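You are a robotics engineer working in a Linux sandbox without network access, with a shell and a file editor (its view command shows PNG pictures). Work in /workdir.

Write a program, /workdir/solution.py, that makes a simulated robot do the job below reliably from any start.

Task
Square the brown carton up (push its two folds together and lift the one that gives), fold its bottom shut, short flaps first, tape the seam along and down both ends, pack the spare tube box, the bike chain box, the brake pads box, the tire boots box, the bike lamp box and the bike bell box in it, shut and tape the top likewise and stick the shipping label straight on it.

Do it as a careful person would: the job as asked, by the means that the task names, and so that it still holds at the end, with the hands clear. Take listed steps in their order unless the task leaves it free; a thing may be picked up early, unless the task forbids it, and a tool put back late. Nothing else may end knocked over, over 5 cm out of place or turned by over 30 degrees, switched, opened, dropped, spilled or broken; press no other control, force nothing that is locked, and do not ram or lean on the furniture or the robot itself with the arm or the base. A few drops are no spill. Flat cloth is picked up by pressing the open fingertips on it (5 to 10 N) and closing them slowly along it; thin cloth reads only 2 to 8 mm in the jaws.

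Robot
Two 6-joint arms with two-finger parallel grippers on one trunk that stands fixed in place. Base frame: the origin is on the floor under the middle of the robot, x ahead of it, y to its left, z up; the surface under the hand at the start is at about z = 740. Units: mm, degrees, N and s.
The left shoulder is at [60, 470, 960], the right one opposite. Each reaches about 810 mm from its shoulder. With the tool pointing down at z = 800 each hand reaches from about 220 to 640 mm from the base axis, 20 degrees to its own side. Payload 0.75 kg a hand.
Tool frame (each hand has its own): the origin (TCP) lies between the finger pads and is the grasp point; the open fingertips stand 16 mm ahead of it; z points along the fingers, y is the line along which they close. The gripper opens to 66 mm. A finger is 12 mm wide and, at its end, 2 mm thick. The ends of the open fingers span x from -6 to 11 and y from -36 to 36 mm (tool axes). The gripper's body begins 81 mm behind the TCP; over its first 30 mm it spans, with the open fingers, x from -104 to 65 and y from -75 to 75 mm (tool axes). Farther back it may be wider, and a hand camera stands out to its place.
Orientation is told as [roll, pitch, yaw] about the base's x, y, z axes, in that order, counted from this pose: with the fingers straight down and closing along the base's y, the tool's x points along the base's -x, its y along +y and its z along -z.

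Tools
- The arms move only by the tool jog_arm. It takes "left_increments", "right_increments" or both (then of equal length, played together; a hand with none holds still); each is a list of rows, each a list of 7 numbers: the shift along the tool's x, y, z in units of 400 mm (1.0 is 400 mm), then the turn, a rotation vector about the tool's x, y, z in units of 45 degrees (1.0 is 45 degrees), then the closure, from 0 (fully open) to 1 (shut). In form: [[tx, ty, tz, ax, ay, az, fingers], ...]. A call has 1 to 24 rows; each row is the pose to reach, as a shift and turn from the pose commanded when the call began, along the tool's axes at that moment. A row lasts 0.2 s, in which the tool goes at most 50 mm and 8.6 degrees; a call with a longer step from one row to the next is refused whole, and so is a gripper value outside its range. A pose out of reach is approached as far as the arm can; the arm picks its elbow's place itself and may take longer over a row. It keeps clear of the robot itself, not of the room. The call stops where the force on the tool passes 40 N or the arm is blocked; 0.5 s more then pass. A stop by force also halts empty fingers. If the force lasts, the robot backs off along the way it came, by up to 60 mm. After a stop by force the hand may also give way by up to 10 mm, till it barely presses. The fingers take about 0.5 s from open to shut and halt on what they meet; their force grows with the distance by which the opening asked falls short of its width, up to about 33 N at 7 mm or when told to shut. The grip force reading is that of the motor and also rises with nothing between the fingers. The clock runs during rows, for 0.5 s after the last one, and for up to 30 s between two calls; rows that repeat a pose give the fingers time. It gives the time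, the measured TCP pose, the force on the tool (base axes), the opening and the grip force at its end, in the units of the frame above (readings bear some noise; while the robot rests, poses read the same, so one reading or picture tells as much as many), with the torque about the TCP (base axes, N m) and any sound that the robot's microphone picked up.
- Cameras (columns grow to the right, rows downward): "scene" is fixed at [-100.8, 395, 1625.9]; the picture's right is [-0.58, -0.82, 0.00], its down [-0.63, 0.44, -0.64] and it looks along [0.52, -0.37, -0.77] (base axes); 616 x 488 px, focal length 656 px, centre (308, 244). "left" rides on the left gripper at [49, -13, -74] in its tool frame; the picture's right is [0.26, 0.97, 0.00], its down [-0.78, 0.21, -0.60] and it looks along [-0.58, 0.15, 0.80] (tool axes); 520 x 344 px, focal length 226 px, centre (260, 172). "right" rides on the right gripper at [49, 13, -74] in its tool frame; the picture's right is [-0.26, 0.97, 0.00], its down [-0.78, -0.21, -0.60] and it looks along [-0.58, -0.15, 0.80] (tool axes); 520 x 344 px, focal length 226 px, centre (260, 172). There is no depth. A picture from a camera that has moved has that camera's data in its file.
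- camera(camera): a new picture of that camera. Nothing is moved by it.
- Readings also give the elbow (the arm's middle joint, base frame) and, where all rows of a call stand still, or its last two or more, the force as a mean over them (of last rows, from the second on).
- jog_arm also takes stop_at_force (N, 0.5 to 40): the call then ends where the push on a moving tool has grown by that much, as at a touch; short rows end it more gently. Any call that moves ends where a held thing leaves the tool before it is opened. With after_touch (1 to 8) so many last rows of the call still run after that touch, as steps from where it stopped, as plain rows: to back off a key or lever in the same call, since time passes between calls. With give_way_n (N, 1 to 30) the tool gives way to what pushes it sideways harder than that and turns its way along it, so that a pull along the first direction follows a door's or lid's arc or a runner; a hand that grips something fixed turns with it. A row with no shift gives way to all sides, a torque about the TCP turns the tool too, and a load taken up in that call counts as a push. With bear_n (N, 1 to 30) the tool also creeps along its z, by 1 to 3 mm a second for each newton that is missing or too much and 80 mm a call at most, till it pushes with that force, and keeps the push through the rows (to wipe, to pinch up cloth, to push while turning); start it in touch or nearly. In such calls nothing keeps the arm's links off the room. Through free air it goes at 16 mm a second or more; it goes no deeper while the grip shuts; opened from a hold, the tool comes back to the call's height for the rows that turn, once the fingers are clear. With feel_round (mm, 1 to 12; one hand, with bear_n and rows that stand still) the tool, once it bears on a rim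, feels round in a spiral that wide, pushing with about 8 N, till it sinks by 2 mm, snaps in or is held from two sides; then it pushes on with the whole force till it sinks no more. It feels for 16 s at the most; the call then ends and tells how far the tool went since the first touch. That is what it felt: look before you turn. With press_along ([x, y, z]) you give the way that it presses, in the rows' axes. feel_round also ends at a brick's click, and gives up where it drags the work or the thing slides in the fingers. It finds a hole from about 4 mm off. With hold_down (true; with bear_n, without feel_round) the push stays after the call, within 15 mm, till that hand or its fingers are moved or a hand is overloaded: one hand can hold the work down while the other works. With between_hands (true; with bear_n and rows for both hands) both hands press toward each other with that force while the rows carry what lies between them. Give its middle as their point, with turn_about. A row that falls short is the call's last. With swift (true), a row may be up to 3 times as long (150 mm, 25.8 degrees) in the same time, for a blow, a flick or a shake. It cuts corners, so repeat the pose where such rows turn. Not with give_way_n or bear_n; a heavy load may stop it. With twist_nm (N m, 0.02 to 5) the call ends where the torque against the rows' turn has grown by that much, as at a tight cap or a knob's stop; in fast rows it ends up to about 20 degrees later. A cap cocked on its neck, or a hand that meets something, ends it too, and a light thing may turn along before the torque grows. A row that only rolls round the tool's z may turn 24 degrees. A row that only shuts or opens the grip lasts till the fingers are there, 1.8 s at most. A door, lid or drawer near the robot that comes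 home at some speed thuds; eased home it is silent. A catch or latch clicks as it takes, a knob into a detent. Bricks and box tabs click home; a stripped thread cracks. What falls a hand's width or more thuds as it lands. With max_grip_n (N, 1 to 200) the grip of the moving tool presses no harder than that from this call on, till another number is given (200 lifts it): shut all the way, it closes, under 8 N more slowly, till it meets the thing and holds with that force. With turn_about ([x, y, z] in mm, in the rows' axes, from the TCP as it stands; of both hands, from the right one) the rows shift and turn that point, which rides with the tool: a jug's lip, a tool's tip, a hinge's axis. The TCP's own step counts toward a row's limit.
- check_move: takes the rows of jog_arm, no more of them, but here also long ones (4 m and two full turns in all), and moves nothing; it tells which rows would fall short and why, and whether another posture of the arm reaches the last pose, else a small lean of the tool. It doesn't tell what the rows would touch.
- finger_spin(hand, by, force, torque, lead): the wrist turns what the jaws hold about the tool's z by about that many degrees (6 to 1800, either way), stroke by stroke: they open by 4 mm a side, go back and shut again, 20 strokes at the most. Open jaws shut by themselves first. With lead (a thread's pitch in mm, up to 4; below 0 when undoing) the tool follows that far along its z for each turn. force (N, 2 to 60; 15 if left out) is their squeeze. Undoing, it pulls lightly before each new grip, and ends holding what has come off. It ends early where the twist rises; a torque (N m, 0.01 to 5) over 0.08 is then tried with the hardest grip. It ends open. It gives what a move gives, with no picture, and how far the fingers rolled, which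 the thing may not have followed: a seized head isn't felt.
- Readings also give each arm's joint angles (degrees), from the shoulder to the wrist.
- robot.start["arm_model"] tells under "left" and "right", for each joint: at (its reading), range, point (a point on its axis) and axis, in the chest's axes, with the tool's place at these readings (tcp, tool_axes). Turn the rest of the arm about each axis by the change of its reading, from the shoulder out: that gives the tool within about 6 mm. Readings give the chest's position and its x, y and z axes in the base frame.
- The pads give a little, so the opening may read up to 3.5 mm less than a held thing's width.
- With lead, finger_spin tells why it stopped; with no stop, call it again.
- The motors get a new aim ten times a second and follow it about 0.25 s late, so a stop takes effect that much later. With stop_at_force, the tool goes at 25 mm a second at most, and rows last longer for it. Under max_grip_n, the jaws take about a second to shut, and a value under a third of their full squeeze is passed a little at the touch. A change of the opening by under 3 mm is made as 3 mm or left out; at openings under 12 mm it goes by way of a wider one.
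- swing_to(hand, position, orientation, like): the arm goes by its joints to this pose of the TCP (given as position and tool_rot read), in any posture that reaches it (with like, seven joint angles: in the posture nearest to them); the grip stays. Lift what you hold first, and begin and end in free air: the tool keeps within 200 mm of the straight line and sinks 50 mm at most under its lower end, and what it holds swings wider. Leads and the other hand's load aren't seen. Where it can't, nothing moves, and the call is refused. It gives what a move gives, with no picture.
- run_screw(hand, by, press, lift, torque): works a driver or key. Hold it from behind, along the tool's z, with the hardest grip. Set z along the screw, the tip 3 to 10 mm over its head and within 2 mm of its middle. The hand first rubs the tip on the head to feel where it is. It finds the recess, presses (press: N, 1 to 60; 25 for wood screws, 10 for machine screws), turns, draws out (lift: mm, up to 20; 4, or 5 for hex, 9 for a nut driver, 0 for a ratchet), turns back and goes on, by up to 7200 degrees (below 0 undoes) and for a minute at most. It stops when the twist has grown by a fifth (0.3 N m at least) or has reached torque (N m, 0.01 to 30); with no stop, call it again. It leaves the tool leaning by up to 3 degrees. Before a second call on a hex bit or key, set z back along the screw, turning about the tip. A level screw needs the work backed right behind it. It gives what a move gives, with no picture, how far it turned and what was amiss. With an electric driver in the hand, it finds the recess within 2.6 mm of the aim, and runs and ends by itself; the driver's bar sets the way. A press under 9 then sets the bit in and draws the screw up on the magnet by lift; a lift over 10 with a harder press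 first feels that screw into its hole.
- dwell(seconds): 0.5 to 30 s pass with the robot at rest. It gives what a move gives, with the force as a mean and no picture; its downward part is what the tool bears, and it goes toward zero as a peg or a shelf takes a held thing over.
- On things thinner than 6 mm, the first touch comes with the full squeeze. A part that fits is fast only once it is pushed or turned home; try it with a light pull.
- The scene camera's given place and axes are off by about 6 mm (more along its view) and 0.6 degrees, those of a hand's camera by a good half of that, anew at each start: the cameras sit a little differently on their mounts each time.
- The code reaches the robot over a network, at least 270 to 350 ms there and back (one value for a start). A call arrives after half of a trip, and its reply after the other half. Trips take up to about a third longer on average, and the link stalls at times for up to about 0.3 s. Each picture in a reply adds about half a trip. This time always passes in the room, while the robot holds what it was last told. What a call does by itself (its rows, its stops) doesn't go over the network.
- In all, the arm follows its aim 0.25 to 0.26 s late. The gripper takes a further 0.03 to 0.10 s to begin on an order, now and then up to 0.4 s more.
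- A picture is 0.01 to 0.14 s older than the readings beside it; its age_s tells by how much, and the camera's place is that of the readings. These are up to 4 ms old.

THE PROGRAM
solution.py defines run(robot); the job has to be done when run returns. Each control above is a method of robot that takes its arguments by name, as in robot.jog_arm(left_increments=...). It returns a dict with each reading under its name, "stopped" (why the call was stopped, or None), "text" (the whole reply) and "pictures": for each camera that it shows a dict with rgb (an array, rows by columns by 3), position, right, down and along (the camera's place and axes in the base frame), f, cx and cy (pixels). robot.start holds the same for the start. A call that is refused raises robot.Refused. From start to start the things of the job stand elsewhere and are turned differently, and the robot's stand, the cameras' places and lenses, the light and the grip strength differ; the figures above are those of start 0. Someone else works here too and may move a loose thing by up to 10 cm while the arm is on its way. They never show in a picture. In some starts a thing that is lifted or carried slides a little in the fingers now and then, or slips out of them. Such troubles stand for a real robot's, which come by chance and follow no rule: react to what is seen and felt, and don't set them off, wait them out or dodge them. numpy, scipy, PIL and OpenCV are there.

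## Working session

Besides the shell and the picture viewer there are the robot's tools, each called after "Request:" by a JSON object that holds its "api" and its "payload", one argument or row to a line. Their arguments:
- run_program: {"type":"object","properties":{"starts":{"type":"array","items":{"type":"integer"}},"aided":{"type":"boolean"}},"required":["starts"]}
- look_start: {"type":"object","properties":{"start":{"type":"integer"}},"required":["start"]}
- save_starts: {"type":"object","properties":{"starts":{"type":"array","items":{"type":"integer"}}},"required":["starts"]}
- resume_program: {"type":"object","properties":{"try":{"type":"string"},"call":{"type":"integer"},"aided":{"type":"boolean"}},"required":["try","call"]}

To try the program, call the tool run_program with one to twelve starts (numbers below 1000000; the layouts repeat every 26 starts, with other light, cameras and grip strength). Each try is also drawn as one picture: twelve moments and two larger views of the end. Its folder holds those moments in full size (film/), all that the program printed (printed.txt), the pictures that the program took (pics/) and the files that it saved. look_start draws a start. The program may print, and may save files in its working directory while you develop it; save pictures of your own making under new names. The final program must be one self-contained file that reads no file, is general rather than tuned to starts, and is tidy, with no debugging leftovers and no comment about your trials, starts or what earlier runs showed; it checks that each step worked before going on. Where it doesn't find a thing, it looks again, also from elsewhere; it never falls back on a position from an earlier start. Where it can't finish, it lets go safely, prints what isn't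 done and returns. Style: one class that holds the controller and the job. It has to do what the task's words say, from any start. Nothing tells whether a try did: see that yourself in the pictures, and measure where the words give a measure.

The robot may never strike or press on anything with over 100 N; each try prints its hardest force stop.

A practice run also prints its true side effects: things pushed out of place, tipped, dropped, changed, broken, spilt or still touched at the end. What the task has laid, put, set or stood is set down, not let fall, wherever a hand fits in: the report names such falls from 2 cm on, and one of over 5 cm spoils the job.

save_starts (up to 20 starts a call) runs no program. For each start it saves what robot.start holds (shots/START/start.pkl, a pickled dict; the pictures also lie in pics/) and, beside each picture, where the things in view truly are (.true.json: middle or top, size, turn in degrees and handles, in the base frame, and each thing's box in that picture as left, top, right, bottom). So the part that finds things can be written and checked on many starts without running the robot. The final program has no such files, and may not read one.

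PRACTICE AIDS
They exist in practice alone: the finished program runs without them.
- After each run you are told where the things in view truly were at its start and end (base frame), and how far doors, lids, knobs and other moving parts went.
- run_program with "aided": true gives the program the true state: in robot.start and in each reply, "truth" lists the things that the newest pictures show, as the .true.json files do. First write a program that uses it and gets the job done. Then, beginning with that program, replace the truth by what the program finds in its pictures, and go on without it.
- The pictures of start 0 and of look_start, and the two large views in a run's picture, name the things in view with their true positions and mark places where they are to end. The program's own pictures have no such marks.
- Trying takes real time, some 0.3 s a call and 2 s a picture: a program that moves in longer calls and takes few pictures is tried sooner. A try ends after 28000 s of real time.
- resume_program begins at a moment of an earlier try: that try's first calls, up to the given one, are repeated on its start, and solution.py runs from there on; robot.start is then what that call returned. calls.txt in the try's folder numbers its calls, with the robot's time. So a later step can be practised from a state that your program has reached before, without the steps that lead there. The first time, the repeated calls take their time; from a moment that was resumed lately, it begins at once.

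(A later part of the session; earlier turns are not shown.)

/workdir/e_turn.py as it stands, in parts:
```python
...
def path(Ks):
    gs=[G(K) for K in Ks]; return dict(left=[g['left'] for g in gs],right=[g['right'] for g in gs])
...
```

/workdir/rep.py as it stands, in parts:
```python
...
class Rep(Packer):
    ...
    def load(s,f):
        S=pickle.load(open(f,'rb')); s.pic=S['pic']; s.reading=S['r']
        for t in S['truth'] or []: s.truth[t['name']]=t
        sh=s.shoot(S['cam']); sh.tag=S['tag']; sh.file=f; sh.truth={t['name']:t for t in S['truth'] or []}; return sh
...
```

```bash
cd /workdir && cat src/p2_see.py | head -350
```

```text
    # -------------------------------------------------------------------------------------------------- seeing

    def shoot(self, camera):
        """A new picture with its colours balanced on table and card, and with what the arms hide in it."""
        picture = self.call('camera', camera=camera)['pictures'][camera]
        shot = SimpleNamespace(camera=camera, rgb=np.float32(picture['rgb']), f=picture['f'],
                               centre=np.array([picture['cx'], picture['cy']]) - 0.5,
                               told=pose(picture['position'], axes(picture['along'], picture['right'])),
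                               joints={hand: self.joints(hand) for hand in HANDS})
        logs = np.log(cv2.GaussianBlur(shot.rgb, (0, 0), 0.8) + 4)
        tints = logs[..., ::2] - logs[..., 1:2]
        self.casts[camera] = self.casts.get(camera, 0) + cast_votes(tints)
        cast = CASTS[list(np.unravel_index(self.casts[camera].argmax(), self.casts[camera].shape))]
        tints = (tints - cast) @ [1, 1j]
        shot.hue, shot.chroma = np.angle(tints, deg=True), np.where(logs.min(2) < 5.47, np.abs(tints), 0.01)
        shot.chroma[logs.max(2) < np.where(shot.chroma < 0.13, 5.05, 3.6)] = -1
        table = painted(shot, ['table'])
        light = logs[..., 1] - np.median(np.r_[logs[table, 1], 5])
        shot.chroma[table & (light > 0.36)], shot.chroma[table & (light < -0.8)] = 0.5, -1
        shot.hidden = np.zeros(shot.hue.shape, bool)
        for hand in HANDS:
            if hand == camera:
                fingers = [place(self.read_pose(hand), finger) for finger in finger_parts(self.gap(hand))]
                shot.hidden |= covered(shot, shot.told, fingers, 2)
            else:
                arm = corners(arm_blocks(hand, shot.joints[hand] + self.arms[hand].offset))
                shot.hidden |= covered(shot, self.eye(shot), arm, 5)
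        dark = np.uint8(logs.max(2) < 4.1)
        shot.hidden |= cv2.dilate(dark & cv2.dilate(np.uint8(shot.hidden), np.ones((21, 21))), np.ones((3, 3))) > 0
        return shot

    def eye(self, shot):
        """Where the camera truly was."""
        mount = self.mounts[shot.camera]
        eye = shot.told @ pose(mount[:3], rot(mount[3:]))
        if shot.camera not in HANDS:
            return eye
        hand, q = shot.camera, shot.joints[shot.camera]
        return forward(hand, q + self.arms[hand].offset) @ inv(forward(hand, q)) @ eye

    def watch(self):
        """Shots of the middle of the table from all cameras."""
        self.park()
        return [self.shoot(camera) for camera in (*HANDS, 'scene')]

    def calibrate(self, shots):
        """Finds the errors of the joints and of the cameras' mounts from the flat carton's outline in all shots."""
        parts, before = flat_parts(), {hand: arm.offset for hand, arm in self.arms.items()}
        regions = [~painted(shot, ['table']) for shot in shots]
        charts = [~shot.hidden * (1.0 * painted(shot, ['card']) - ~region) for shot, region in zip(shots, regions)]
        flat = search(shots, [self.eye(shot) for shot in shots], charts, parts, TABLE)
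        if flat is None:
            return False
        flat = flat if flat[0, 0] > 0 else moved(flat, [0, -160, 180])

        def scene(x):
            self.arms['left'].offset, self.arms['right'].offset, *mounts = np.split(x[3:], 5)
            self.mounts = dict(zip(self.mounts, mounts))
            placed = [place(moved(flat, x), part) for part in parts]
            return [(self.eye(shot), placed) for shot in shots]

        spread = [50, 50, 20] + [1, 0.4, 0.4, 2.5, 1.5, 3.5] * 2 + [2, 2, 2, 0.3, 0.3, 0.3] * 2 + [4, 4, 8, 0.5, 0.5, 0.5]
        x, hits = fit(shots, regions, scene, spread, (30, 30, 24, 16, 10, 6, 4, 3))
        for hand, arm in self.arms.items():
            arm.q = arm.q + arm.offset - before[hand]
        self.set_flat(moved(flat, x))
        return hits.sum() > max(500, len(hits) / 2)

    def charts(self, shots, paints, mixed=False, without=()):
        """Where in each shot a thing of these colours can be, and how much each pixel speaks for or against it.

        A mixed thing has other colours as well, and is told from the table alone. The things named in `without` are
        not looked at.
        """
        others = corners([b for name in without for b in self.things.get(name, [])])
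        regions, charts = [], []
        for shot in shots:
            own = painted(shot, paints)
            regions.append(~painted(shot, ['table']) if mixed else binary_closing(own, iterations=2) | own)
            charts.append(np.where(shot.hidden | covered(shot, self.eye(shot), others), 0, 1.0 * own - ~regions[-1]))
        return regions, charts

    def locate(self, shots, parts, paints, height, near=None, least=0.3, **colouring):
        """The level pose of a thing of this shape and colour and the share of its outline that is seen; or None and 0."""
        eyes, (regions, charts) = [self.eye(shot) for shot in shots], self.charts(shots, paints, **colouring)
        best, most = (None, 0), 0
        for attempt in range(near is None, 4):
            rough = search(shots, eyes, charts, parts, height, near) if attempt else near
            if rough is None:
                break

            def scene(x):
                return [(eye, [place(moved(rough, x), part) for part in parts]) for eye in eyes]

            x, hits = fit(shots, regions, scene, [20, 20, 10], (12, 8, 5, 3, 3))
            share = hits.sum() / (len(hits) + 10)
            masks = [covered(shot, *view) & (chart > 0) for shot, view, chart in zip(shots, scene(x), charts)]
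            merit = share ** 2 * (sum(mask.sum() for mask in masks) - 20)
            self.note_fit(attempt, share, x)
            if share > least and merit > most:
                best, most = (moved(rough, x), share), merit
                if share > 0.55:
                    break
            if attempt:
                charts = [chart - mask for chart, mask in zip(charts, masks)]
        return best

    def match_card(self, shots, near, shape, spread):
        """Lays shape(x) on the card at a level pose. Gives the share of its outline that is seen, its pose, and x."""
        eyes = [self.eye(shot) for shot in shots]

        def scene(x):
            parts = [place(moved(near, x), part) for part in shape(x[3:])]
            return [(eye, parts) for eye in eyes]

        x, hits = fit(shots, self.charts(shots, CARD)[0], scene, [20, 20, 10, *spread], (14, 10, 6, 4, 3))
        self.note_fit('card', hits.sum() / (len(hits) + 20), x)
        return hits.sum() / (len(hits) + 20), moved(near, x), x[3:]

    def set_flat(self, flat, opened=0):
        """Notes the pose of the carton that is not yet square, and how far it is opened."""
        (c, s), self.flat, self.opened = cos_sin(opened), flat, opened
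        self.things['flat'] = [block(flat, [0, -up * c, 6 + up * s], [262, 230, 13]) for up in range(0, 161, 40)]

    def see_flat(self, shots):
        """Notes where the carton that is not yet square lies; once it has been pushed, also how far it is open."""
        flat, most = self.locate(shots, flat_parts(), ['card'], TABLE, self.flat, mixed=True)
        opened = 0
        for guess in (88, 68, 48, 28, 12) if self.opened else ():
            near, _ = self.locate(shots, sleeve_parts(guess), CARD, TABLE, self.flat, 0.1, without=['gun'])
            if near is not None:
                near = facing(near, X)
                share, near, x = self.match_card(shots, near, lambda x: sleeve_parts(guess + x[0]), [10])
                if share > most:
                    most, flat, opened = share, near, guess + x[0]
            if most > 0.6:
                break
        if most > 0.35:
            self.set_flat(flat if flat[0, 0] > 0 else moved(flat, [0, -160, 180]), opened * (opened > 6))
        return most > 0.35

    def match_carton(self, shots, carton):
        """The share of the erected carton's outline that is seen near this pose, its pose, its skew and its flaps."""
        level = pose([*place(carton, (self.rise() - self.depth) / 2 * Z)[:2], TABLE])
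        local, flaps, (_, charts) = inv(level) @ carton, self.flaps, self.charts(shots, CARD, without=['gun'])
        level, _ = self.locate(shots, carton_parts(local, self.depth, flaps), CARD, TABLE, level, 0.1, without=['gun'])
        if level is None:
            return 0, carton, 0, flaps
        level = facing(level, X)

        def shape(x):
            return carton_parts(local @ pose([0, 0, 0], np.array([rz(x[0]) @ X, Y, Z]).T), self.depth, flaps + x[1:])

        def cover(angles):
            parts = carton_parts(level @ local, self.depth, angles)
            return (sum(chart[covered(shot, self.eye(shot), parts, 0)].sum() for shot, chart in zip(shots, charts))
                    - 60 * math.sqrt(np.abs(angles - flaps).sum()))

        for i in (2, 3, 0, 1):
            flaps = max([flaps] + [np.where(np.arange(4) == i, angle, flaps) for angle in range(-45, 91, 15)], key=cover)
        share, level, x = self.match_card(shots, level, shape, [2, 6, 6, 6, 6])
        return share, level @ local, x[0], flaps + x[1:]

    def see_carton(self, shots):
        """Notes where the erected carton is, how far its walls are out of square and how its upper flaps stand."""
        best = self.match_carton(shots, self.carton)
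        if self.doubt is not None and best[0] < 0.7:
            best = max(best, self.match_carton(shots, self.doubt), key=lambda match: match[0])
        share, carton, skew, flaps = best
        if share > 0.42:
            self.doubt, self.skew = None, skew
            self.set_carton(carton, flaps)
        return share > 0.42

    def see_box(self, name, shots):
        others = [other for other in self.things if other in (*BOXES, *CARTON, 'flat', 'gun') and other != name]
        was = self.boxes.get(name)
        box, _ = self.locate(shots, box_parts(name), [BOX_PAINTS[name]], TABLE + BOXES[name][2] / 2, was,
                             mixed=True, without=others)
        if box is not None:
            self.set_box(name, box if was is None else facing(box, was[:3, 0]))
        return box is not None

    def box_stays(self, name):
        """Whether the box still lies under the left hand."""
        was, shot = self.boxes[name], self.shoot('left')
        if self.see_box(name, [shot]):
            return alike(was, self.boxes[name], 8, 8)
        return self.share_of(BOX_PAINTS[name], shot, box_parts(name, was)) > 0.1

    def share_of(self, paint, shot, parts):
        """How much of the place where the parts should be has this colour."""
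        mask = covered(shot, self.eye(shot), parts, 0) & ~shot.hidden
        self.note_fit('shows', painted(shot, [paint])[mask].sum() / (mask.sum() + 1), [mask.sum()])
        return painted(shot, [paint])[mask].sum() / (mask.sum() + 1)

    def see_gun(self, shots):
        gun, _ = self.locate(shots, gun_parts()[:2], ['red', 'orange'], GUN_Z, self.gun)
        if gun is not None:
            self.gun, self.things['gun'] = gun, gun_blocks(gun)
        return gun is not None

    def look_at_gun(self):
        """Notes how the gun sits in the fingers, from that hand's own camera; False unless it is seen to sit well."""
        self.feel_gun()
        shot, hand, (roll, handle, hub) = self.shoot('right'), self.where('right'), gun_parts(-75)
        eye, red, matches = self.eye(shot), painted(shot, ['red']), []
        shot.hidden[:] = False

        def held(x):
            return pose(x[:3], ry(x[3]) @ rot(x[4] * HELD[:3, 2])) @ HELD

        def scene(x):
            return [(eye, [place(hand @ held(x), part) for part in parts]) for parts in ([roll, handle], [handle], [hub])]

        for guess in np.outer((0, 7, 14, -6), [0, 0, 0, 1, 0]) + [-1.5, 0, 1, 0, 0]:
            x, hits = fit([shot] * 3, [red | painted(shot, CARD), red, red], lambda x: scene(guess + x), [4, 1, 1, 5, 1],
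                          (14, 10, 6, 4, 4))
            matches.append((hits.sum() / (len(hits) + 20), guess + x))
        share, x = max(matches, key=lambda match: match[0])
        self.note_fit('held', share, x)
        well = share > 0.25 and norm(x[:3]) < 13 and abs(x[3]) < 17
        if well:
            self.hold_gun(held(x))
        return well

    def check_gun(self):
        if not self.look_at_gun():
            raise RuntimeError('the tape gun does not sit well in the fingers')

    def feel_gun(self):
        if abs(self.gap('right') - 23) > 4:
            raise RuntimeError('the tape gun is not in the fingers')

    def look_at_label(self, hanging):
        """How the label, which should hang in that frame, truly hangs from the right hand."""
        shots = [self.shoot('left'), self.shoot('scene')]
        eyes, regions = [self.eye(shot) for shot in shots], self.charts(shots, ['white'])[0]

        def frame(x):
            return hanging @ pose(x[:3], rot(x[3] * rx(-30) @ Z))

        def scene(x):
            return [(eye, [place(frame(x), part) for part in label_parts(*x[4:])]) for eye in eyes]

        matches = []
        for guess in np.outer((0, -10, 10, -20, 20), [0, 0, 0, 1, 0, 0]):
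            x, hits = fit(shots, regions, lambda x: scene(guess + x), [3, 3, 1, 5, 5, 2], (14, 10, 6, 4, 3))
            matches.append((hits.sum() / (len(hits) + 10), guess + x))
        share, x = max(matches, key=lambda match: match[0])
        self.note_fit('label', share, x)
        return frame(x) if share > 0.3 else None

    def see_label(self, shots):
        label, _ = self.locate(shots, corners([block(np.eye(4), [0, 0, 0], [*LABEL, 0.4])]), ['white'], LABEL_Z, self.label,
                               without=['drop'] * (self.label is None))
        if label is not None:
            self.label = facing(label, X)
            self.things['feeder'] = [block(self.label, [26, 0, -38], [120, 118, 75])]
            self.things['label'] = [block(self.label, [0, 0, 0], [*LABEL, 2])]
        return label is not None

    def find(self, what, see, hand, shots):
        """Looks for a thing in the shots, and then from other places over the hand's side of the table."""
        spots = [(x, y * SIDE[hand], TABLE) for x, y in ((480, 250), (680, 450), (450, 0), (380, 450), (680, 200))]
        while not see(shots):
            if not spots:
                raise RuntimeError(f'the {what} is not to be seen')
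            with contextlib.suppress(RuntimeError):
                sights = [[x, y, -1] for x in (0, 0.4, 0.8) for y in (-0.4, 0, 0.4)]
                shots = shots[-2:] + [self.face(hand, np.array(spots.pop(0)), sights, 430)]

    def find_carton(self):
        """Looks for the carton, flat or erected, and gives its pose."""
        self.find('carton', self.see_flat if self.carton is None else self.see_carton, 'left', self.watch())
        return self.flat if self.carton is None else self.carton

    def find_gun(self):
        self.find('tape gun', self.see_gun, 'right', [self.shoot('right'), self.shoot('scene')])

    def carton_stays(self):
        """Whether the scene camera plainly shows the carton where it was."""
        shot, erected = self.shoot('scene'), self.carton is not None
        parts = (carton_parts(self.carton, self.depth, self.flaps) if erected
                 else [place(self.flat, part) for part in (sleeve_parts(self.opened) if self.opened else flat_parts())])
        x, hits = fit([shot], [painted(shot, CARD)], lambda x: [(self.eye(shot), [part + [*x, 0] for part in parts])],
                      [10, 10], (5, 3))
        self.note_fit('stays', hits.sum() / (len(hits) + 20), np.r_[x, len(hits)])
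        return hits.sum() > 0.4 * (len(hits) + 20) and norm(x) < 6

    def confirm_carton(self, free_hand):
        """Makes sure that the carton still stands where it was."""
        was = self.carton
        if not (self.carton_stays() or self.see_carton([self.shoot(free_hand), self.shoot('scene')])
                and alike(was, self.carton, 6, 3)):
            raise RuntimeError('the carton has been moved')

    def map_table(self, shots):
        """Finds the table's near edge, and takes all that hides it at the back or ends it at the right as in the way."""
        xs, ys = np.arange(180, 950, 5.0), np.arange(-750, 750, 5.0)
        grid = np.stack(np.meshgrid(xs, ys, [TABLE], indexing='ij'), axis=-1)[:, :, 0]
        bare = np.any([pick(binary_erosion(painted(shot, ['table']) & ~shot.hidden), project(shot, self.eye(shot), grid))
                       for shot in shots], axis=0)
        bare = binary_opening(bare, np.ones((3, 3)))
        self.edge, end = xs[bare.mean(1) > 0.35][0] + 3, ys[bare.mean(0) > 0.25][0]
        self.station = max(400, self.edge + 100)
        self.things['wall'] = [block(np.eye(4), [500, end - 50, 1000], [2000, 100, 2000])]
        for T, half in self.world('table', 'platform', 'wall', 'drop', 'back'):
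            bare |= (np.abs(place(inv(T), grid)) < half + 25)[..., :2].all(2)
        backs = np.percentile(np.reshape([xs[line][-1] if line.sum() > 50 else xs[-1] for line in bare.T], (15, -1)), 15, 1)
        self.things['back'] = [block(np.eye(4), [back + lean + 200, y, TABLE], [400, 100, 2 * height])
                               for back, y in zip(backs, ys.reshape(15, -1).mean(1)) for lean, height in ((0, 140), (50, 275))]
        self.things['drop'] = [block(np.eye(4), [x, 0, TABLE - 1], [1000, 3000, 1])
                               for x in (self.edge - 500, np.median(backs) + 500)]

    def survey(self):
        """Looks the table over with both hands, learns the arms' errors and finds all things."""
        self.things['back'] = [block(np.eye(4), *shape) for shape in (([600, 0, TABLE], [800, 1600, 220]),
                               ([800, 0, TABLE], [400, 1600, 560]), ([500, -650, 1000], [1000, 100, 2000]))]
        for _ in range(3):
            before, views = self.watch(), {hand: [] for hand in HANDS}
            for hand in HANDS:
                for q in SURVEY:
                    self.travel(hand, q)
                    views[hand].append(self.shoot(hand))
                self.park(hand)
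            after = self.watch()
            if self.calibrate(before + views['left'] + views['right'] + after) and self.see_flat(before):
                first = self.flat
                if self.see_flat(after) and alike(first, self.flat, 4, 1.5):
                    break
        else:
            raise RuntimeError('the flat carton is not to be seen')
        shots = views['left'] + views['right'] + after
        self.map_table(shots)
        left, right = (views[hand][-2:] + after for hand in HANDS)
        self.find('tape gun', self.see_gun, 'right', right)
        self.gun_home = self.gun
        self.find('label', self.see_label, 'right', right)
        for name in BOXES:
            self.find(name, functools.partial(self.see_box, name), 'left', left)
        self.map_table(shots)
```

```bash
cd /workdir && cat devjob.py | head -220; cat final.sh dev.sh sum.sh
```

```text
import pickle, os, sys, time, traceback, json
import job
from job import *
np.set_printoptions(precision=1, suppress=True, linewidth=200)
I4=np.eye(4)
SKIP=('last_truth','robot','reading','logf','truth','n','verbose','t0')
class Dev(Packer):
    def __init__(s,robot,state=None):
        s.logf=open('log.txt','a'); s.n=0; s.truth={}; s.verbose=1; s.t0=time.time(); s.frame=I4; s.tag=''; s.done=[]
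        if 'left_position' not in robot.start: robot.start=robot.dwell(seconds=.5); s.n=1
        super().__init__(robot); s.note(robot.start)
        if state:
            st=pickle.load(open('/workdir/runs/'+state+'.pkl','rb')); s.n+=st.pop('calls'); fresh=s.arms; s.__dict__.update(st); s.log('resumed',state)
            for h in HANDS: s.arms[h]=SimpleNamespace(**{**vars(fresh[h]),**vars(s.arms[h])})
    def log(s,*a): print(*a,file=s.logf,flush=True)
    def state(s): return dict({k:v for k,v in s.__dict__.items() if k not in SKIP},calls=s.n)
    def save(s,name):
        pickle.dump(s.state(),open(name+'.pkl','wb')); s.log('SAVED',name,'call',s.n,'t %d real %d'%(s.reading['t'],time.time()-s.t0))
    def note(s,r):
        for t in r.get('truth',[]): s.truth[t['name']]=t
    def call(s,name,**k):
        s.n+=1
        if name!='camera' and s.truth.get('_seen'): s.truth={}
        try: r=super().call(name,**k)
        except s.robot.Refused as e: s.n-=1; name=='swing_to' or s.log('  refused',name,e); raise
        s.note(r)
        if r.get('heard') and name!='jog_arm': s.log('  heard',name,r['heard'])
        if name=='camera':
            s.truth['_seen']={'name':''}; s.last_truth=s.truth
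            cam=k['camera']; pickle.dump(dict(pic=r['pictures'][cam],r={k:v for k,v in s.reading.items() if k not in('pictures','truth')},truth=r.get('truth'),cam=cam,tag=s.tag or s.stack(),state=s.state()),open('shot_%04d_%s.pkl'%(s.n,cam),'wb'))
        return r
    def stack(s):
        f=sys._getframe(1); out=[]
        while f:
            if f.f_code.co_filename.endswith('/job.py') and f.f_code.co_name not in ('shoot','<lambda>','<listcomp>','attempt','watch','send','follow','go','call'): out.append(f.f_code.co_name)
            f=f.f_back
        return '<'.join(out[:2])
    def status(s,h):
        if h=='right' and s.held is not None and s.carton is not None:
            return 'roller[%d %d %d]'%tuple(np.round(place(inv(s.seam())@s.where(h)@s.held,ROLLER)))+'g%.1f'%s.gap(h)+' T%.2f'%norm(s.reading['right_ft_torque'])
        A,C=s.where(h),s.aim(h); f=lambda v:' '.join('%d'%round(x) for x in v)
        return '%s[%s]e[%s]F[%s]'%(h[0],f(place(A,TIP)),f(A[:3,3]-C[:3,3]),f(s.reading[h+'_wrist_force']))+('g%.1f'%s.gap(h) if 0.2<s.gap(h)<64 else '')
    def send(s,steps,options):
        k=len(s.sounds)
        try: return super().send(steps,options)
        finally:
            if s.verbose: s.log('#%d'%s.n,s.stack().split('<')[0],*[s.status(h) for h in steps],*s.sounds[k:])
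            if CFG.get('rock') and s.stack()=='squeeze<move' and s.aim('right')[2,3]>900: s.rock()
    def rock(s):
        s.truth={}; s.note(Packer.call(s,'camera',camera='scene')); s.n+=1; P={n.split()[2]:place(s.frame,t['centre']) for n,t in s.truth.items() if n.startswith('brown') and n.endswith('wall')}; out=[]
        for h in HANDS:
            if h in P: d=place(s.where(h),TIP)-P[h]; out.append('%s %.0f %.0f'%(h[0],d@s.flat[:3,1],d[2]))
        s.log('  rock',*[a for a in s.angles().split() if 'w' in a],*out)
    def trouble(s,e): s.log('TROUBLE',s.n,str(e)[:150],[f.name for f in traceback.extract_tb(e.__traceback__) if f.filename.endswith('/job.py')][1:5]); s.see('trouble')
    def note_fit(s,a,share,x): s.log('   fit',s.stack(),a,'%.2f'%share,np.array(x))
    def approach(s,*a):
        r=super().approach(*a); s.log('  plans',s.stack(),{h:(p.key,round(p.score)) for h,p in r.items()}); return r
    def slide_for(s,planner,*a):
        super().slide_for(planner,*a); s.log('  at %d,%d,%d = %d'%(*s.carton[:2,3],wrap(yaw_of(s.carton),180),s.fitness(s.carton,planner)))
    def angles(s):
        return ' '.join('%s=%d'%(''.join(w[0] if w!='back' else 'k' for w in n.split()[2:]),t['now']) for n,t in sorted(s.truth.items()) if 'now' in t)
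    def true_carton(s,S=None):
        S=s.carton if S is None else S
        P=np.array([t['pivot'] if 'flap' in n else t['centre'] for n,t in s.truth.items() if n.startswith('brown carton') and 'inside' not in n])
        if S is None or len(P)<3: return None
        P=place(s.frame,P)
        M=np.array([o*(81.5 if o[0] else 116.5)+Z*z for o in (X,-X,Y,-Y) for z in ((0,-50.5,-101) if o[0] else (-3.5,-50.5,-97.5))]); c=place(S,-50.5*Z)
        f=lambda x:turn(shift(S,[x[0],x[1],x[3]]),rz(x[2]),c+[x[0],x[1],0])
        def res(x):
            D=P[:,None]-place(f(x),M); return D[np.arange(len(P)),norm(D,axis=2).argmin(1)].ravel()
        r=min((least_squares(res,[0,0,a,0]) for a in (0,-25,25)),key=lambda r:r.cost); return f(r.x),r.x,np.sqrt(np.mean(r.fun**2))
    def cmp(s,name,T,period=180,turn=0):
        t=s.truth.get(name)
        if t and T is not None: s.log('  true',name,'off',place(s.frame,t['centre'])[:2]-T[:2,3],'%.1f'%wrap(t['yaw']+turn+yaw_of(s.frame)-yaw_of(T),period),'z',t['centre'][2],'tilt',t.get('tilt'))
    def find_carton(s):
        was=s.flat if s.carton is None else s.carton
        r=super().find_carton(); s.log('  carton',r[:3,3],'from expected',r[:2,3]-was[:2,3],'%.1f'%wrap(rotvec(r[:3,:3]@was[:3,:3].T)[2],180))
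        if s.carton is None: s.cmp('brown carton',s.flat,180,90); s.log('  opened %.1f'%s.opened,s.angles())
        else: c=s.true_carton(); s.log('  true',s.angles(),'' if c is None else 'off %s %.1f'%(c[1],c[2]),'| seen skew %.1f'%s.skew,s.flaps)
        return r
    def survey(s):
        super().survey(); t=s.truth.get('brown carton')
        if t: s.frame=s.flat@inv(pose([*t['centre'][:2],TABLE],rz(t['yaw']+90)))
        s.log('  offsets',*[a.offset for a in s.arms.values()],'edge',s.edge,'flat',s.flat[:2,3],'%.0f'%yaw_of(s.flat))
    def see_box(s,n,shots): r=super().see_box(n,shots); r and s.cmp(n,s.boxes[n]); return r
    def see_gun(s,shots): r=super().see_gun(shots); r and s.cmp('red tape gun',s.gun); return r
    def see_label(s,shots): r=super().see_label(shots); r and s.cmp('shipping label',s.label,180,90); return r
    def see(s,tag='',cam='scene',*what):
        s.tag=tag; s.call('camera',camera=cam); s.tag=''
        c=s.true_carton(); g=s.truth.get('red tape gun'); G=s.held is not None and s.where('right')@s.held
        s.log('  see',s.n,tag,s.angles() if s.held is None else ' '.join(a for a in s.angles().split() if 'f' in a and a[0] in 'kf'),'' if c is None else 'off %s %.1f'%(c[1],c[2]),*(['gun',G[:3,:3].T@(place(s.frame,g['centre'])-G[:3,3]),'%.1f'%(g['tilt']-np.degrees(np.arccos(G[2,2])))] if g and s.held is not None else []),*[(n,s.truth[n]['centre'],s.truth[n]['yaw'],s.truth[n]['tilt']) for n in s.truth if any(w in n for w in what)])
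    def debug(s,tag):
        if tag=='carried': s.see(tag,'left')
        elif CFG.get('debug'): s.see(tag,'scene')
        if s.stack().startswith('stick_label'): s.see(tag,'left'); s.see(tag,'right')
    if not hasattr(Packer,'look_at_gun'):
        def look_at_gun(s):
            for c in ('right','left','scene'): s.see('gun',c)
    if not hasattr(Packer,'check_box'):
        def check_box(s,n):
            s.truth=s.last_truth
            for m in BOXES:
                t=s.truth.get(m)
                if t and m in s.packed: B=s.inside()@s.packed[m]; s.log('  in',m,place(inv(B)@s.frame,t['centre']),round(wrap(t['yaw']-yaw_of(B),180)),t['tilt'],t['foot_top_z'])
CFG=json.load(open('/workdir/cfg.json'))
KEYS='survey square tip shut1 tape1 over open chain pads tube bell lamp boots shut2 tape2 label check'.split()
def run(robot):
    d=Dev(robot,CFG.get('resume'))
    try:
        for name,(title,step) in zip(KEYS,d.steps_of_job()):
            if name in d.done: continue
            d.log('==',name)
            if not d.attempt(title,step,CFG.get('tries',5)): d.log('FAILED',d.n,name); d.retreat(); break
            if name in ('tape1','tape2') and CFG.get('far'):
                top=d.seam()
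                with contextlib.suppress(RuntimeError): d.face('right',place(top,[0,-118,-40]),[top[:3,1]+a*top[:3,0]-b*Z for a in (0,.5,1) for b in (.7,1.2)],250); d.park()
            d.done.append(name); d.save(name)
            if name==CFG.get('until'): break
    except Exception:
        e=sys.exc_info()[1]; d.log('FAILED',d.n,repr(e)[:200],['%s:%d'%(f.name,f.lineno) for f in traceback.extract_tb(e.__traceback__) if f.filename.endswith('/job.py')]); d.see('failed')
#!/bin/bash
# the self-contained program: job.py without the practice hooks
cd /workdir; ./build.sh
grep -vE 'self\.(note_fit|trouble|check_box)\(' job.py > solution.py; python3 -m pyflakes solution.py; python3 -c "import solution"; wc solution.py; awk 'length>130' solution.py | wc -l
#!/bin/bash
cd /workdir; ./build.sh; printf 'import sys; sys.path.insert(0,"/workdir")\nfrom devjob import run\n' > solution.py
#!/bin/bash
# usage: sum.sh NNN : one-glance summary of each try of that run
for R in $(ls -dv runs/$1_*); do echo "$(basename $R): $(grep SAVED $R/log.txt | tail -1)"; grep -E 'TROUBLE|FAILED' $R/log.txt | cut -c1-${W:-230} | sed 's/^/    /'; done
```

```bash
cd /workdir && ./sum.sh 085 | head -60; grep -nE "held|TROUBLE|==|  at |see " runs/085_start53/log.txt | cut -c1-200 | head -70
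```

```text
085_start53: SAVED check call 1376 t 3771 real 3546
    TROUBLE 1094 the right arm finds no free way ['seal', 'tape', 'plan_tape', 'plan']
    TROUBLE 1124 the tape gun does not sit well in the fingers ['seal', 'take_gun', 'check_gun']
    TROUBLE 1154 the tape gun does not sit well in the fingers ['seal', 'take_gun', 'check_gun']
    TROUBLE 1184 the right arm finds no free way ['seal', 'tape', 'plan_tape', 'plan']
085_start62: SAVED boots call 677 t 1834 real 1650
    TROUBLE 723 a move was cut short (out of reach) ['shut', 'fold', 'slide_for', 'carry']
    TROUBLE 752 a move was cut short (out of reach) ['shut', 'fold', 'slide_for', 'carry']
    TROUBLE 781 a move was cut short (out of reach) ['shut', 'fold', 'slide_for', 'carry']
    TROUBLE 810 a move was cut short (out of reach) ['shut', 'fold', 'slide_for', 'carry']
    TROUBLE 839 a move was cut short (out of reach) ['shut', 'fold', 'slide_for', 'carry']
    FAILED 840 shut2
085_start79: SAVED check call 975 t 2659 real 2724
085_start81: SAVED check call 997 t 2715 real 2693
085_start82: SAVED check call 942 t 2535 real 2627
085_start85: SAVED check call 1235 t 3474 real 3354
    TROUBLE 299 the tape gun does not sit well in the fingers ['seal', 'take_gun', 'check_gun']
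    TROUBLE 329 the tape gun does not sit well in the fingers ['seal', 'take_gun', 'check_gun']
085_start86: SAVED check call 993 t 2750 real 2797
085_start88: SAVED boots call 725 t 1928 real 1751
    TROUBLE 636 the spare tube box does not stay in its place ['stow', 'move_box', 'hover']
    TROUBLE 771 a move was cut short (out of reach) ['shut', 'fold', 'slide_for', 'carry']
    TROUBLE 800 a move was cut short (out of reach) ['shut', 'fold', 'slide_for', 'carry']
    TROUBLE 829 a move was cut short (out of reach) ['shut', 'fold', 'slide_for', 'carry']
    TROUBLE 858 a move was cut short (out of reach) ['shut', 'fold', 'slide_for', 'carry']
    TROUBLE 887 a move was cut short (out of reach) ['shut', 'fold', 'slide_for', 'carry']
    FAILED 888 shut2
085_start90: SAVED check call 1083 t 3001 real 2975
    TROUBLE 689 the bike bell box does not stay in its place ['stow', 'move_box', 'hover']
    TROUBLE 711 the bike bell box does not stay in its place ['stow', 'move_box', 'hover']
085_start92: SAVED check call 1045 t 2837 real 2771
    TROUBLE 968 a move was cut short (stopped in row 4 (left hand): the force on the tool passed its limit at 40 N (the readings are from after the stop); the command ['press_label', 'go', 'follow', 'send']
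085_start95: SAVED check call 1102 t 2925 real 2906
    TROUBLE 650 a move was cut short (stopped in row 6 (left hand): the held thing left the tool; the commanded pose is now the measured one) ['stow', 'move_box', 'go', 'follow']
085_start98: SAVED shut2 call 727 t 2015 real 1876
    TROUBLE 794 the tape does not run along the seam ['seal', 'tape']
    TROUBLE 850 the tape does not run along the seam ['seal', 'tape']
    TROUBLE 919 the tape does not run along the seam ['seal', 'tape']
    TROUBLE 975 the tape does not run along the seam ['seal', 'tape']
    TROUBLE 1042 the tape does not run along the seam ['seal', 'tape']
    FAILED 1043 tape2
1:== survey
66:== square
133:== tip
181:== shut1
226:  at 387,0,0 = 10
312:  at 399,-116,47 = 19
355:== tape1
356:  at 404,-110,48 = 8
374:   fit look_at_gun<check_gun held 0.47 [-1.3 -0.2  4.6 16.7  0.7]
384:   fit look_at_gun<check_gun held 0.46 [-1.2  0.4  3.6 16.8  0.4]
390:   fit look_at_gun<tape held 0.43 [-0.3 -0.6  5.8 15.5  1. ]
441:== over
484:  at 419,-11,1 = 11
571:== open
653:  at 375,0,-54 = 12
704:== chain
728:== pads
754:== tube
782:== bell
811:== lamp
841:== boots
872:== shut2
909:  at 399,1,-27 = 19
999:  at 400,2,-49 = 18
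1049:== tape2
1101:  at 387,-121,50 = 11
1116:   fit look_at_gun<check_gun held 0.55 [-1.6 -0.4  3.9 17.   0.6]
1117:TROUBLE 1094 the right arm finds no free way ['seal', 'tape', 'plan_tape', 'plan']
1118:  see 1095 trouble ktf=53 ftf=53 off [ 0.3 -0.5  1.3 -1.4] 1.1 gun [-1.4  0.6  1.4] 0.8
1138:  at 387,-121,50 = 11
1152:   fit look_at_gun<check_gun held 0.56 [-1.  -0.1  4.1 17.3  0.8]
1153:TROUBLE 1124 the tape gun does not sit well in the fingers ['seal', 'take_gun', 'check_gun']
1154:  see 1125 trouble ktf=53 ftf=53 off [ 1.1 -1.   1.3 -1.4] 1.1 gun [-3.6  1.9 10.4] 17.6
1171:  at 387,-121,50 = 11
1185:   fit look_at_gun<check_gun held 0.51 [-2.6 -0.1  5.5 18.1  0.3]
1186:TROUBLE 1154 the tape gun does not sit well in the fingers ['seal', 'take_gun', 'check_gun']
1187:  see 1155 trouble ktf=53 ftf=53 off [ 0.8 -0.6  1.3 -1.4] 1.1 gun [-2.8  1.2  9.1] 17.7
1204:  at 387,-121,50 = 11
1218:   fit look_at_gun<check_gun held 0.54 [-0.9 -0.3  4.  16.9  0.7]
1219:TROUBLE 1184 the right arm finds no free way ['seal', 'tape', 'plan_tape', 'plan']
1220:  see 1185 trouble ktf=53 ftf=53 off [ 0.5 -0.5  1.1 -1.4] 1.1 gun [-1.4  0.7  1.5] 0.2
1237:  at 387,-121,50 = 11
1252:   fit look_at_gun<check_gun held 0.55 [-1.3 -0.   4.5 14.5  0.3]
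1264:   fit look_at_gun<check_gun held 0.49 [-1.3  0.1  4.7 14.6  0.1]
1270:   fit look_at_gun<tape held 0.42 [-0.8 -0.1  5.3 13.8  0.6]
1321:== label
1322:  at 387,-122,50 = 10
1347:== check
```

```bash
cd /workdir && grep -nE "held|TROUBLE|== tape|see " runs/085_start85/log.txt | cut -c1-200 | head -40; for s in 79 81 82 90 95 86 92 98 62 88; do echo $s; grep -E "held" runs/085_start$s/log.txt | cut -c1-100 | head -8; done
```

```text
268:== tape1
305:   fit look_at_gun<check_gun held 0.38 [-4.6 -0.4  3.5 20.9  1. ]
306:TROUBLE 299 the tape gun does not sit well in the fingers ['seal', 'take_gun', 'check_gun']
307:  see 300 trouble kbf=53 ktf=1 fbf=53 ftf=0 off [-0.7  3.2 -1.3  0.8] 0.8 gun [-11.1  -0.6   7.3] -10.4
336:   fit look_at_gun<check_gun held 0.37 [-4.1 -0.1  3.1 20.6  1.1]
337:TROUBLE 329 the tape gun does not sit well in the fingers ['seal', 'take_gun', 'check_gun']
338:  see 330 trouble kbf=53 ktf=1 fbf=53 ftf=0 off [-0.7  3.2 -1.4  0.8] 0.8 gun [-11.7  -0.9   7.8] -10.2
366:   fit look_at_gun<check_gun held 0.52 [-4.4 -0.4  1.7  8.8  0.7]
375:   fit look_at_gun<check_gun held 0.39 [-3.9  0.1  1.6  9.4  0.2]
381:   fit look_at_gun<tape held 0.52 [-2.5 -0.2  2.7  9.3  1. ]
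1041:== tape2
1108:   fit look_at_gun<check_gun held 0.55 [-8.6 -0.2  0.1  8.   0.8]
1118:   fit look_at_gun<check_gun held 0.45 [-8.2 -0.2  1.7 10.   0.4]
1124:   fit look_at_gun<tape held 0.51 [-6.7  0.3  1.5  9.1  2.9]
79
   fit look_at_gun<check_gun held 0.54 [ 1.4  0.3  3.6 -0.8  0.5]
   fit look_at_gun<check_gun held 0.43 [ 0.5  0.4  3.1 -1.3 -0. ]
   fit look_at_gun<tape held 0.36 [ 2.2  1.2  4.5 -1.   1. ]
   fit look_at_gun<check_gun held 0.59 [ 2.   0.1  3.9 -0.6  0.4]
   fit look_at_gun<check_gun held 0.39 [ 1.2  0.7  3.3 -1.1  0.2]
   fit look_at_gun<tape held 0.36 [ 3.4  0.9  4.8 -0.4  1. ]
81
   fit look_at_gun<check_gun held 0.59 [-2.1 -0.5  2.3 -0.9  0.6]
   fit look_at_gun<check_gun held 0.50 [-2.8  0.2  2.  -1.1  0.1]
   fit look_at_gun<tape held 0.54 [-1.7  0.8  4.1 -0.6  1.9]
   fit look_at_gun<check_gun held 0.62 [-2.5 -0.4  1.4 -0.7  0.5]
   fit look_at_gun<check_gun held 0.51 [-3.1  0.   1.3 -0.9  0.1]
   fit look_at_gun<tape held 0.48 [-1.6 -0.   2.5 -0.7  1.3]
82
   fit look_at_gun<check_gun held 0.62 [-3.   0.2  1.9 11.1 -0.2]
   fit look_at_gun<check_gun held 0.51 [-2.2  0.9  1.5 11.  -0.5]
   fit look_at_gun<tape held 0.50 [-1.2  1.2  2.2 10.4  1.1]
   fit look_at_gun<check_gun held 0.60 [-3.1  0.8  1.8 10.9 -0.3]
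   fit look_at_gun<check_gun held 0.52 [-3.4  0.8  2.6 11.9 -0.5]
   fit look_at_gun<tape held 0.52 [-1.6  1.3  3.8 11.9  1.4]
90
   fit look_at_gun<check_gun held 0.59 [-4.7  0.2  3.9 10.1  0.3]
   fit look_at_gun<check_gun held 0.51 [-5.   0.2  3.8 10.4  0.2]
   fit look_at_gun<tape held 0.53 [-3.8  0.5  4.6 10.5  1.8]
   fit look_at_gun<check_gun held 0.60 [-6.  -0.1  3.6 10.2  0.5]
   fit look_at_gun<check_gun held 0.47 [-6.   0.2  3.4 10.2  0.5]
   fit look_at_gun<tape held 0.55 [-3.8  0.6  4.9 11.1  2. ]
95
   fit look_at_gun<check_gun held 0.58 [-1.7 -0.3  2.7 -0.8  0.3]
   fit look_at_gun<check_gun held 0.51 [-5.1 -0.6  5.8 -3.  -0.5]
   fit look_at_gun<tape held 0.56 [-3.9 -0.5  8.3 -2.4  0.8]
TROUBLE 650 a move was cut short (stopped in row 6 (left hand): the held thing left the tool; the co
   fit look_at_gun<check_gun held 0.59 [-2.5 -1.2  2.7  0.1  0.1]
   fit look_at_gun<check_gun held 0.51 [-3.7 -0.6  1.3 -0.3 -0.1]
   fit look_at_gun<tape held 0.55 [-1.1 -0.5  3.7  0.8  0.5]
86
   fit look_at_gun<check_gun held 0.54 [-3.1 -0.6 -1.3  9.9  0.6]
   fit look_at_gun<check_gun held 0.47 [-3.8 -0.3 -0.8  8.6  0.4]
   fit look_at_gun<tape held 0.51 [-1.6 -0.5  0.8  8.   0.9]
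   fit look_at_gun<check_gun held 0.55 [-2.7 -0.6 -0.5 10.1  0. ]
   fit look_at_gun<check_gun held 0.47 [-3.4 -0.5 -0.7 10.  -0. ]
   fit look_at_gun<tape held 0.48 [-1.7 -0.5  0.8  8.9  0.8]
92
   fit look_at_gun<check_gun held 0.43 [-0.6 -0.4  2.7 -0.5  0.9]
   fit look_at_gun<check_gun held 0.41 [-1.2 -0.1  2.4 -0.8  0.1]
   fit look_at_gun<tape held 0.48 [ 0.9 -0.1  4.7  0.3  1.4]
   fit look_at_gun<check_gun held 0.53 [-0.1 -0.2  4.  -0.9  0.2]
   fit look_at_gun<check_gun held 0.41 [-0.5 -0.1  3.3 -0.9  0.1]
   fit look_at_gun<tape held 0.50 [1.1 0.1 5.1 0.3 1.9]
98
   fit look_at_gun<check_gun held 0.59 [-0.4 -0.4  1.6  1.1  0.3]
   fit look_at_gun<check_gun held 0.46 [-0.1 -0.2  2.3 -0.1  0.2]
   fit look_at_gun<tape held 0.48 [ 1.7 -0.3  4.7  0.8  0.7]
   fit look_at_gun<check_gun held 0.62 [-1.3 -0.5  1.2  0.6  0.2]
   fit look_at_gun<check_gun held 0.48 [-2.2 -0.4  0.5  0.2  0.2]
   fit look_at_gun<tape held 0.52 [ 0.3 -0.4  2.3  1.   0.9]
   fit look_at_gun<check_gun held 0.62 [-0.6 -0.5  1.4  0.7  0.3]
   fit look_at_gun<check_gun held 0.49 [-2.  -0.5  1.2  0.6  0.1]
62
   fit look_at_gun<check_gun held 0.56 [-1.1 -0.9  3.   0.8  0.4]
   fit look_at_gun<check_gun held 0.50 [-4.5 -0.2  5.8 -2.9 -0.1]
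   fit look_at_gun<tape held 0.56 [-2.8 -0.4  8.5 -2.   0.9]
88
   fit look_at_gun<check_gun held 0.55 [-2.5  0.1  2.6  9.3  0.6]
   fit look_at_gun<check_gun held 0.43 [-2.9  0.8  3.4 10.2  0. ]
   fit look_at_gun<tape held 0.49 [-2.   0.4  4.6  8.4  1.4]
```

```bash
cd /workdir && cat > t57.py <<'E'
import pickle,glob,re,sys
sys.path.insert(0,'.')
for R in sorted(glob.glob('runs/085_*')):
    log=open(R+'/log.txt').read()
    piv=re.findall(r'check_gun held \S+ \[(.*?)\]',log)
    for f in sorted(glob.glob(R+'/shot_*_right.pkl')):
        d=pickle.load(open(f,'rb'))
        if 'look_at_gun' in d['tag']:
            print(R,f[-15:],d['r']['right_gripper_force'],d['r']['right_finger_gap'],piv[0]); break
E
python3 t57.py | head -20; sed -n 268,306p runs/085_start85/log.txt | cut -c1-170
```

```text
runs/085_start53 _0360_right.pkl 33.2 21.8 -1.3 -0.2  4.6 16.7  0.7
runs/085_start62 _0326_right.pkl 21.0 22.0 -1.1 -0.9  3.   0.8  0.4
runs/085_start79 _0275_right.pkl 27.5 21.8  1.4  0.3  3.6 -0.8  0.5
runs/085_start81 _0290_right.pkl 24.8 21.8 -2.1 -0.5  2.3 -0.9  0.6
runs/085_start82 _0267_right.pkl 32.5 21.8 -3.   0.2  1.9 11.1 -0.2
runs/085_start85 _0299_right.pkl 33.2 21.8 -4.6 -0.4  3.5 20.9  1. 
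runs/085_start86 _0308_right.pkl 32.7 21.8 -3.1 -0.6 -1.3  9.9  0.6
runs/085_start88 _0323_right.pkl 32.6 21.8 -2.5  0.1  2.6  9.3  0.6
runs/085_start90 _0332_right.pkl 33.1 21.8 -4.7  0.2  3.9 10.1  0.3
runs/085_start92 _0381_right.pkl 26.0 21.9 -0.6 -0.4  2.7 -0.5  0.9
runs/085_start95 _0304_right.pkl 32.1 21.8 -1.7 -0.3  2.7 -0.8  0.3
runs/085_start98 _0260_right.pkl 24.3 21.8 -0.4 -0.4  1.6  1.1  0.3
== tape1
#266 set_grip l[302 377 1091]e[-2 1 1]F[4 2 3] r[304 -376 1091]e[0 -1 1]F[-2 1 -2]
#267 bend l[486 120 1050]e[-1 -2 -1]F[-8 4 0]
#268 bend l[540 -13 881]e[0 1 0]F[-11 7 4]
#269 bend r[375 -253 981]e[1 0 -2]F[-6 -3 1]
#270 bend r[404 -197 881]e[0 0 0]F[-6 -2 2]
   fit carton_stays<approach stays 0.56 [-0.4 -0.4 62. ]
  plans carry<slide_for {'left': ((75, 1), 19), 'right': ((45, -1), 20)}
#272 squeeze l[523 -37 881]e[1 1 0]F[6 -3 -1] r[421 -173 880]e[0 0 -1]F[-7 -3 2]
#273 squeeze l[524 -37 882]e[1 1 1]F[7 2 0] r[422 -173 880]e[1 0 -1]F[-7 -5 1]
#274 squeeze l[509 -46 882]e[0 0 1]F[-9 11 5] r[388 -164 879]e[-1 0 -2]F[6 -1 -1]
#275 squeeze l[504 -48 882]e[-1 0 1]F[-9 10 4] r[380 -163 879]e[-1 -1 -2]F[6 0 -1]
#276 squeeze l[505 -48 883]e[0 1 2]F[-11 6 3] r[380 -162 881]e[0 -1 0]F[5 1 -5]
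#277 squeeze l[528 -26 882]e[1 1 1]F[-13 7 3] r[359 -182 882]e[0 1 1]F[7 3 -5]
#278 bend l[446 201 1088]e[1 1 0]F[11 -4 1]
#279 bend l[303 375 1091]e[-1 0 1]F[5 1 5]
#280 set_grip l[302 376 1091]e[-2 0 1]F[4 -1 4]
#281 bend r[332 -266 1022]e[-1 1 1]F[1 2 -6]
#282 bend r[303 -375 1090]e[0 0 1]F[2 0 -4]
#283 set_grip r[303 -375 1090]e[-1 0 1]F[0 0 -1]
   fit locate<match_carton 0 0.77 [-0.2 -2.5  0.4]
   fit match_card<match_carton card 0.75 [ 0.1  0.   0.1 -0.2  0.   0.   1.3 -0. ]
  carton [ 442.8 -107.4  921. ] from expected [-0.2 -2.4] 0.5
  true kbf=53 ktf=1 kw=91 fbf=53 ftf=0 lbf=100 lw=88 rbf=98 rtf=0 rw=88 off [-1.1  2.9 -1.   0.8] 0.9 | seen skew -0.2 [100.  100.   54.8  54.9]
  at 442,-107,44 = 2
#287 bend r[583 -327 944]e[1 1 0]F[-7 -4 0]
#288 bend r[598 -314 925]e[1 -1 1]F[-8 -3 1]
   fit locate<see_gun 0 0.61 [0.2 0.6 0.2]
  true red tape gun off [-5.2 -0.7] -0.3 z 769.0 tilt 0
#291 set_grip r[599 -314 926]e[2 0 2]F[-7 -4 -1]g55.7
#292 bend r[599 -313 925]e[1 1 1]F[-8 -4 -1]g55.7
#293 bend r[591 -311 813]e[1 2 1]F[-8 -3 1]g55.7
   fit share_of<take_gun shows 0.93 [8309]
#295 bend r[606 -314 753]e[1 0 1]F[-7 -2 4]g55.7
#296 take_gun r[607 -314 754]e[2 1 1]F[-9 -4 4]g21.8
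#297 bend roller[36 -394 -170]g21.8 T0.13
#298 bend roller[43 -403 -40]g21.8 T0.13
   fit look_at_gun<check_gun held 0.38 [-4.6 -0.4  3.5 20.9  1. ]
TROUBLE 299 the tape gun does not sit well in the fingers ['seal', 'take_gun', 'check_gun']
```

```bash
cd /workdir && grep -n -B14 -A12 "TROUBLE 968" runs/085_start92/log.txt | cut -c1-190
```

```text
1020-#955 press_label l[374 -167 851]e[1 0 4]F[1 -2 3]
1021-#956 press_label l[373 -166 842]e[0 1 -5]F[-1 2 12]
1022-#957 press_label l[373 -164 855]e[1 3 -6]F[0 -2 -5]
1023-#958 press_label l[391 -180 863]e[1 2 2]F[-7 19 0]
1024-#959 press_label l[391 -181 849]e[1 0 2]F[-2 2 4]
1025-#960 press_label l[391 -181 842]e[1 0 -5]F[-3 11 10]
1026-#961 press_label l[391 -180 856]e[1 1 -4]F[3 -7 -5]
1027-#962 press_label l[407 -160 857]e[1 1 -4]F[10 -21 -4]
1028-#963 press_label l[407 -161 848]e[1 0 1]F[-1 4 4]
1029-#964 press_label l[407 -160 842]e[1 1 -5]F[4 -8 13]
1030-#965 press_label l[407 -160 856]e[1 1 -5]F[3 -7 -6]
1031-#966 press_label l[370 -202 864]e[-3 -1 3]F[-6 17 2]
1032-#967 press_label l[372 -203 855]e[-2 -2 8]F[-1 2 5]
1033-#968 press_label l[370 -204 860]e[0 0 0]F[-6 18 2]
1034:TROUBLE 968 a move was cut short (stopped in row 4 (left hand): the force on the tool passed its limit at 40 N (the readings are from after the stop); the command ['press_label', 'go', 
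1035-  see 969 trouble ktf=90 kw=91 ftf=90 ltf=90 lw=88 rtf=90 rw=88 off [-0.5  1.4  1.3 -1.4] 0.6
1036-#970 retreat l[370 -204 860]e[0 0 0]F[-6 17 2] r[304 -377 1091]e[0 -2 1]F[-1 1 -1]
1037-#971 set_grip l[372 -202 855]e[1 2 -5]F[3 -10 2]g10.1
1038-#972 bend l[339 -174 922]e[0 3 -19]F[2 -5 -4]g10.1
1039-#973 bend l[546 16 1257]e[2 -4 -11]F[8 -10 0]g10.1
1040-#974 bend l[545 18 1259]e[2 -5 -12]F[8 -10 -1]g10.1
1041-#978 bend l[313 367 1100]e[0 1 2]F[5 0 2]g10.1
1042-#979 bend l[303 375 1091]e[-1 0 1]F[5 -1 4]g10.1
1043-#980 set_grip l[302 376 1091]e[-2 0 1]F[4 -2 3]
1044-   fit locate<match_carton 0 0.66 [ 0.3 -0.9  0.4]
1045-   fit match_card<match_carton card 0.65 [-0.2  0.9 -0.3  1.4  0.   0.   0.6  0.8]
1046-  carton [ 379.6 -124.   844. ] from expected [ 0.1 -0.1] 0.1
```

```bash
cd /workdir && cat rep.py | head -50; cat t56.py | head -40; python3 - <<'E'
import pickle
d=pickle.load(open('runs/085_start92/shot_0969_scene.pkl','rb'))
print(d['r']['left_joint angles'])
E
```

```text
# offline replay of pickled shots
import glob,time,sys
from devjob import *
class Rep(Packer):
    def __init__(s,st=21):
        class R: Refused=KeyError; start=pickle.load(open('/workdir/shots/%d/start.pkl'%(st%26),'rb'))
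        Packer.__init__(s,R); s.truth={}
    def call(s,name,**k): return {'pictures':{k['camera']:s.pic}}
    fits=[]
    def note_fit(s,a,share,x): s.fits.append((a,round(float(share),2)))
    def load(s,f):
        S=pickle.load(open(f,'rb')); s.pic=S['pic']; s.reading=S['r']
        for t in S['truth'] or []: s.truth[t['name']]=t
        sh=s.shoot(S['cam']); sh.tag=S['tag']; sh.file=f; sh.truth={t['name']:t for t in S['truth'] or []}; return sh
COL={'table':(0,90,0),'card':(60,110,160),'orange':(0,140,255),'red':(0,0,255),'yellow':(0,255,255),'green':(0,255,0),'blue':(255,0,0),'purple':(255,0,160),'white':(255,255,255)}
def classes(sh):
    im=np.full(sh.rgb.shape,70,'u1')
    for p in COL: im[painted(sh,[p])]=COL[p]
    im[sh.hidden]=im[sh.hidden]//2+np.uint8([60,0,60]); return im
def drawn(s,sh,parts,k=2):
    im=sh.rgb[:,:,::-1].astype('u1'); im[sh.hidden]=im[sh.hidden]//2+np.uint8([50,0,50]); im=cv2.resize(im,None,fx=k,fy=k,interpolation=cv2.INTER_CUBIC); eye=s.eye(sh)
    for P in parts:
        w,n=outline(sh,eye,P)
        for u in project(sh,eye,w@np.vstack(P)): cv2.circle(im,tuple(np.int32(((u+.5)*k-.5)*16)),16,(255,255,0),-1,cv2.LINE_AA,4)
    return im
def mont(ims,cols,w=480,out='/workdir/v/a.png'):
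    ims=[cv2.resize(i,(w,int(w*i.shape[0]/i.shape[1])),interpolation=cv2.INTER_AREA) for i in ims]; H=max(i.shape[0] for i in ims)
    ims=[cv2.copyMakeBorder(i,0,H-i.shape[0],0,0,0) for i in ims]
    while len(ims)%cols: ims.append(np.zeros_like(ims[0]))
    cv2.imwrite(out,np.vstack([np.hstack(ims[i:i+cols]) for i in range(0,len(ims),cols)]))
def survey(st,run='071'):
    s=Rep(st); C=pickle.load(open(f'/workdir/runs/{run}_start{st}/cal.pkl','rb')); s.mounts=C['mounts']; s.casts=C['casts']; s.flat=C['flat']
    for h in HANDS: s.arms[h].offset=C['off'][h]
    shots=[s.load(f) for f in sorted(glob.glob(f'/workdir/runs/{run}_start{st}/shot_*.pkl'))]
    return s,[h for h in shots if h.tag!='park' or h.camera=='scene']

def reload(f):
    """a Rep with the state at that shot, and the shot"""
    S=pickle.load(open(f,'rb')); s=Rep(); s.__dict__.update(S['state']); sh=s.load(f); return s,sh
def files(run,tag='',cam=''):
    return [f for f in sorted(glob.glob(f'/workdir/runs/{run}*/shot_*{cam}.pkl')) if tag in pickle.load(open(f,'rb'))['tag']]
from rep import *
class S(Rep):
    def carry(s,planner,force): raise StopIteration(planner())
d='runs/085_start62'; f=[f for f in sorted(glob.glob(d+'/shot_*scene.pkl')) if int(f.split('shot_')[1][:4])>=724][0]
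P=pickle.load(open(f,'rb')); print(f,{k:v for k,v in P['r'].items() if 'reach' in k or k=='stopped'}, P['r']['text'][:400])
s=S(); st=P['state']; st.pop('calls'); s.__dict__.update(st); s.reading=P['r']
print(s.joints('right'),s.arms['right'].offset,s.read_pose('right'),s.edge)
try: s.slide_for(lambda:s.plan_fold(X),(0,-25,25),(-52,-58,-48))
except StopIteration as e:
    p=e.value['right']; print(p.key,p.score,p.q,p.frames[-1][:2,3],yaw_of(p.frames[-1]))
    for T in p.path[:2]:
        pts=place(T,hand_shape('right',0,0)); print(T[:3,3],distance(pts,s.things['platform']),pts[pts[:,0].argmin()])
print('now',distance(place(s.read_pose('right'),hand_shape('right',0,0)),s.things['platform']),s.fitness(s.carton,lambda:s.plan_fold(X)))
[69.9, 67.7, 0.0, 23.9, 154.3, -52.1, -42.5]
```

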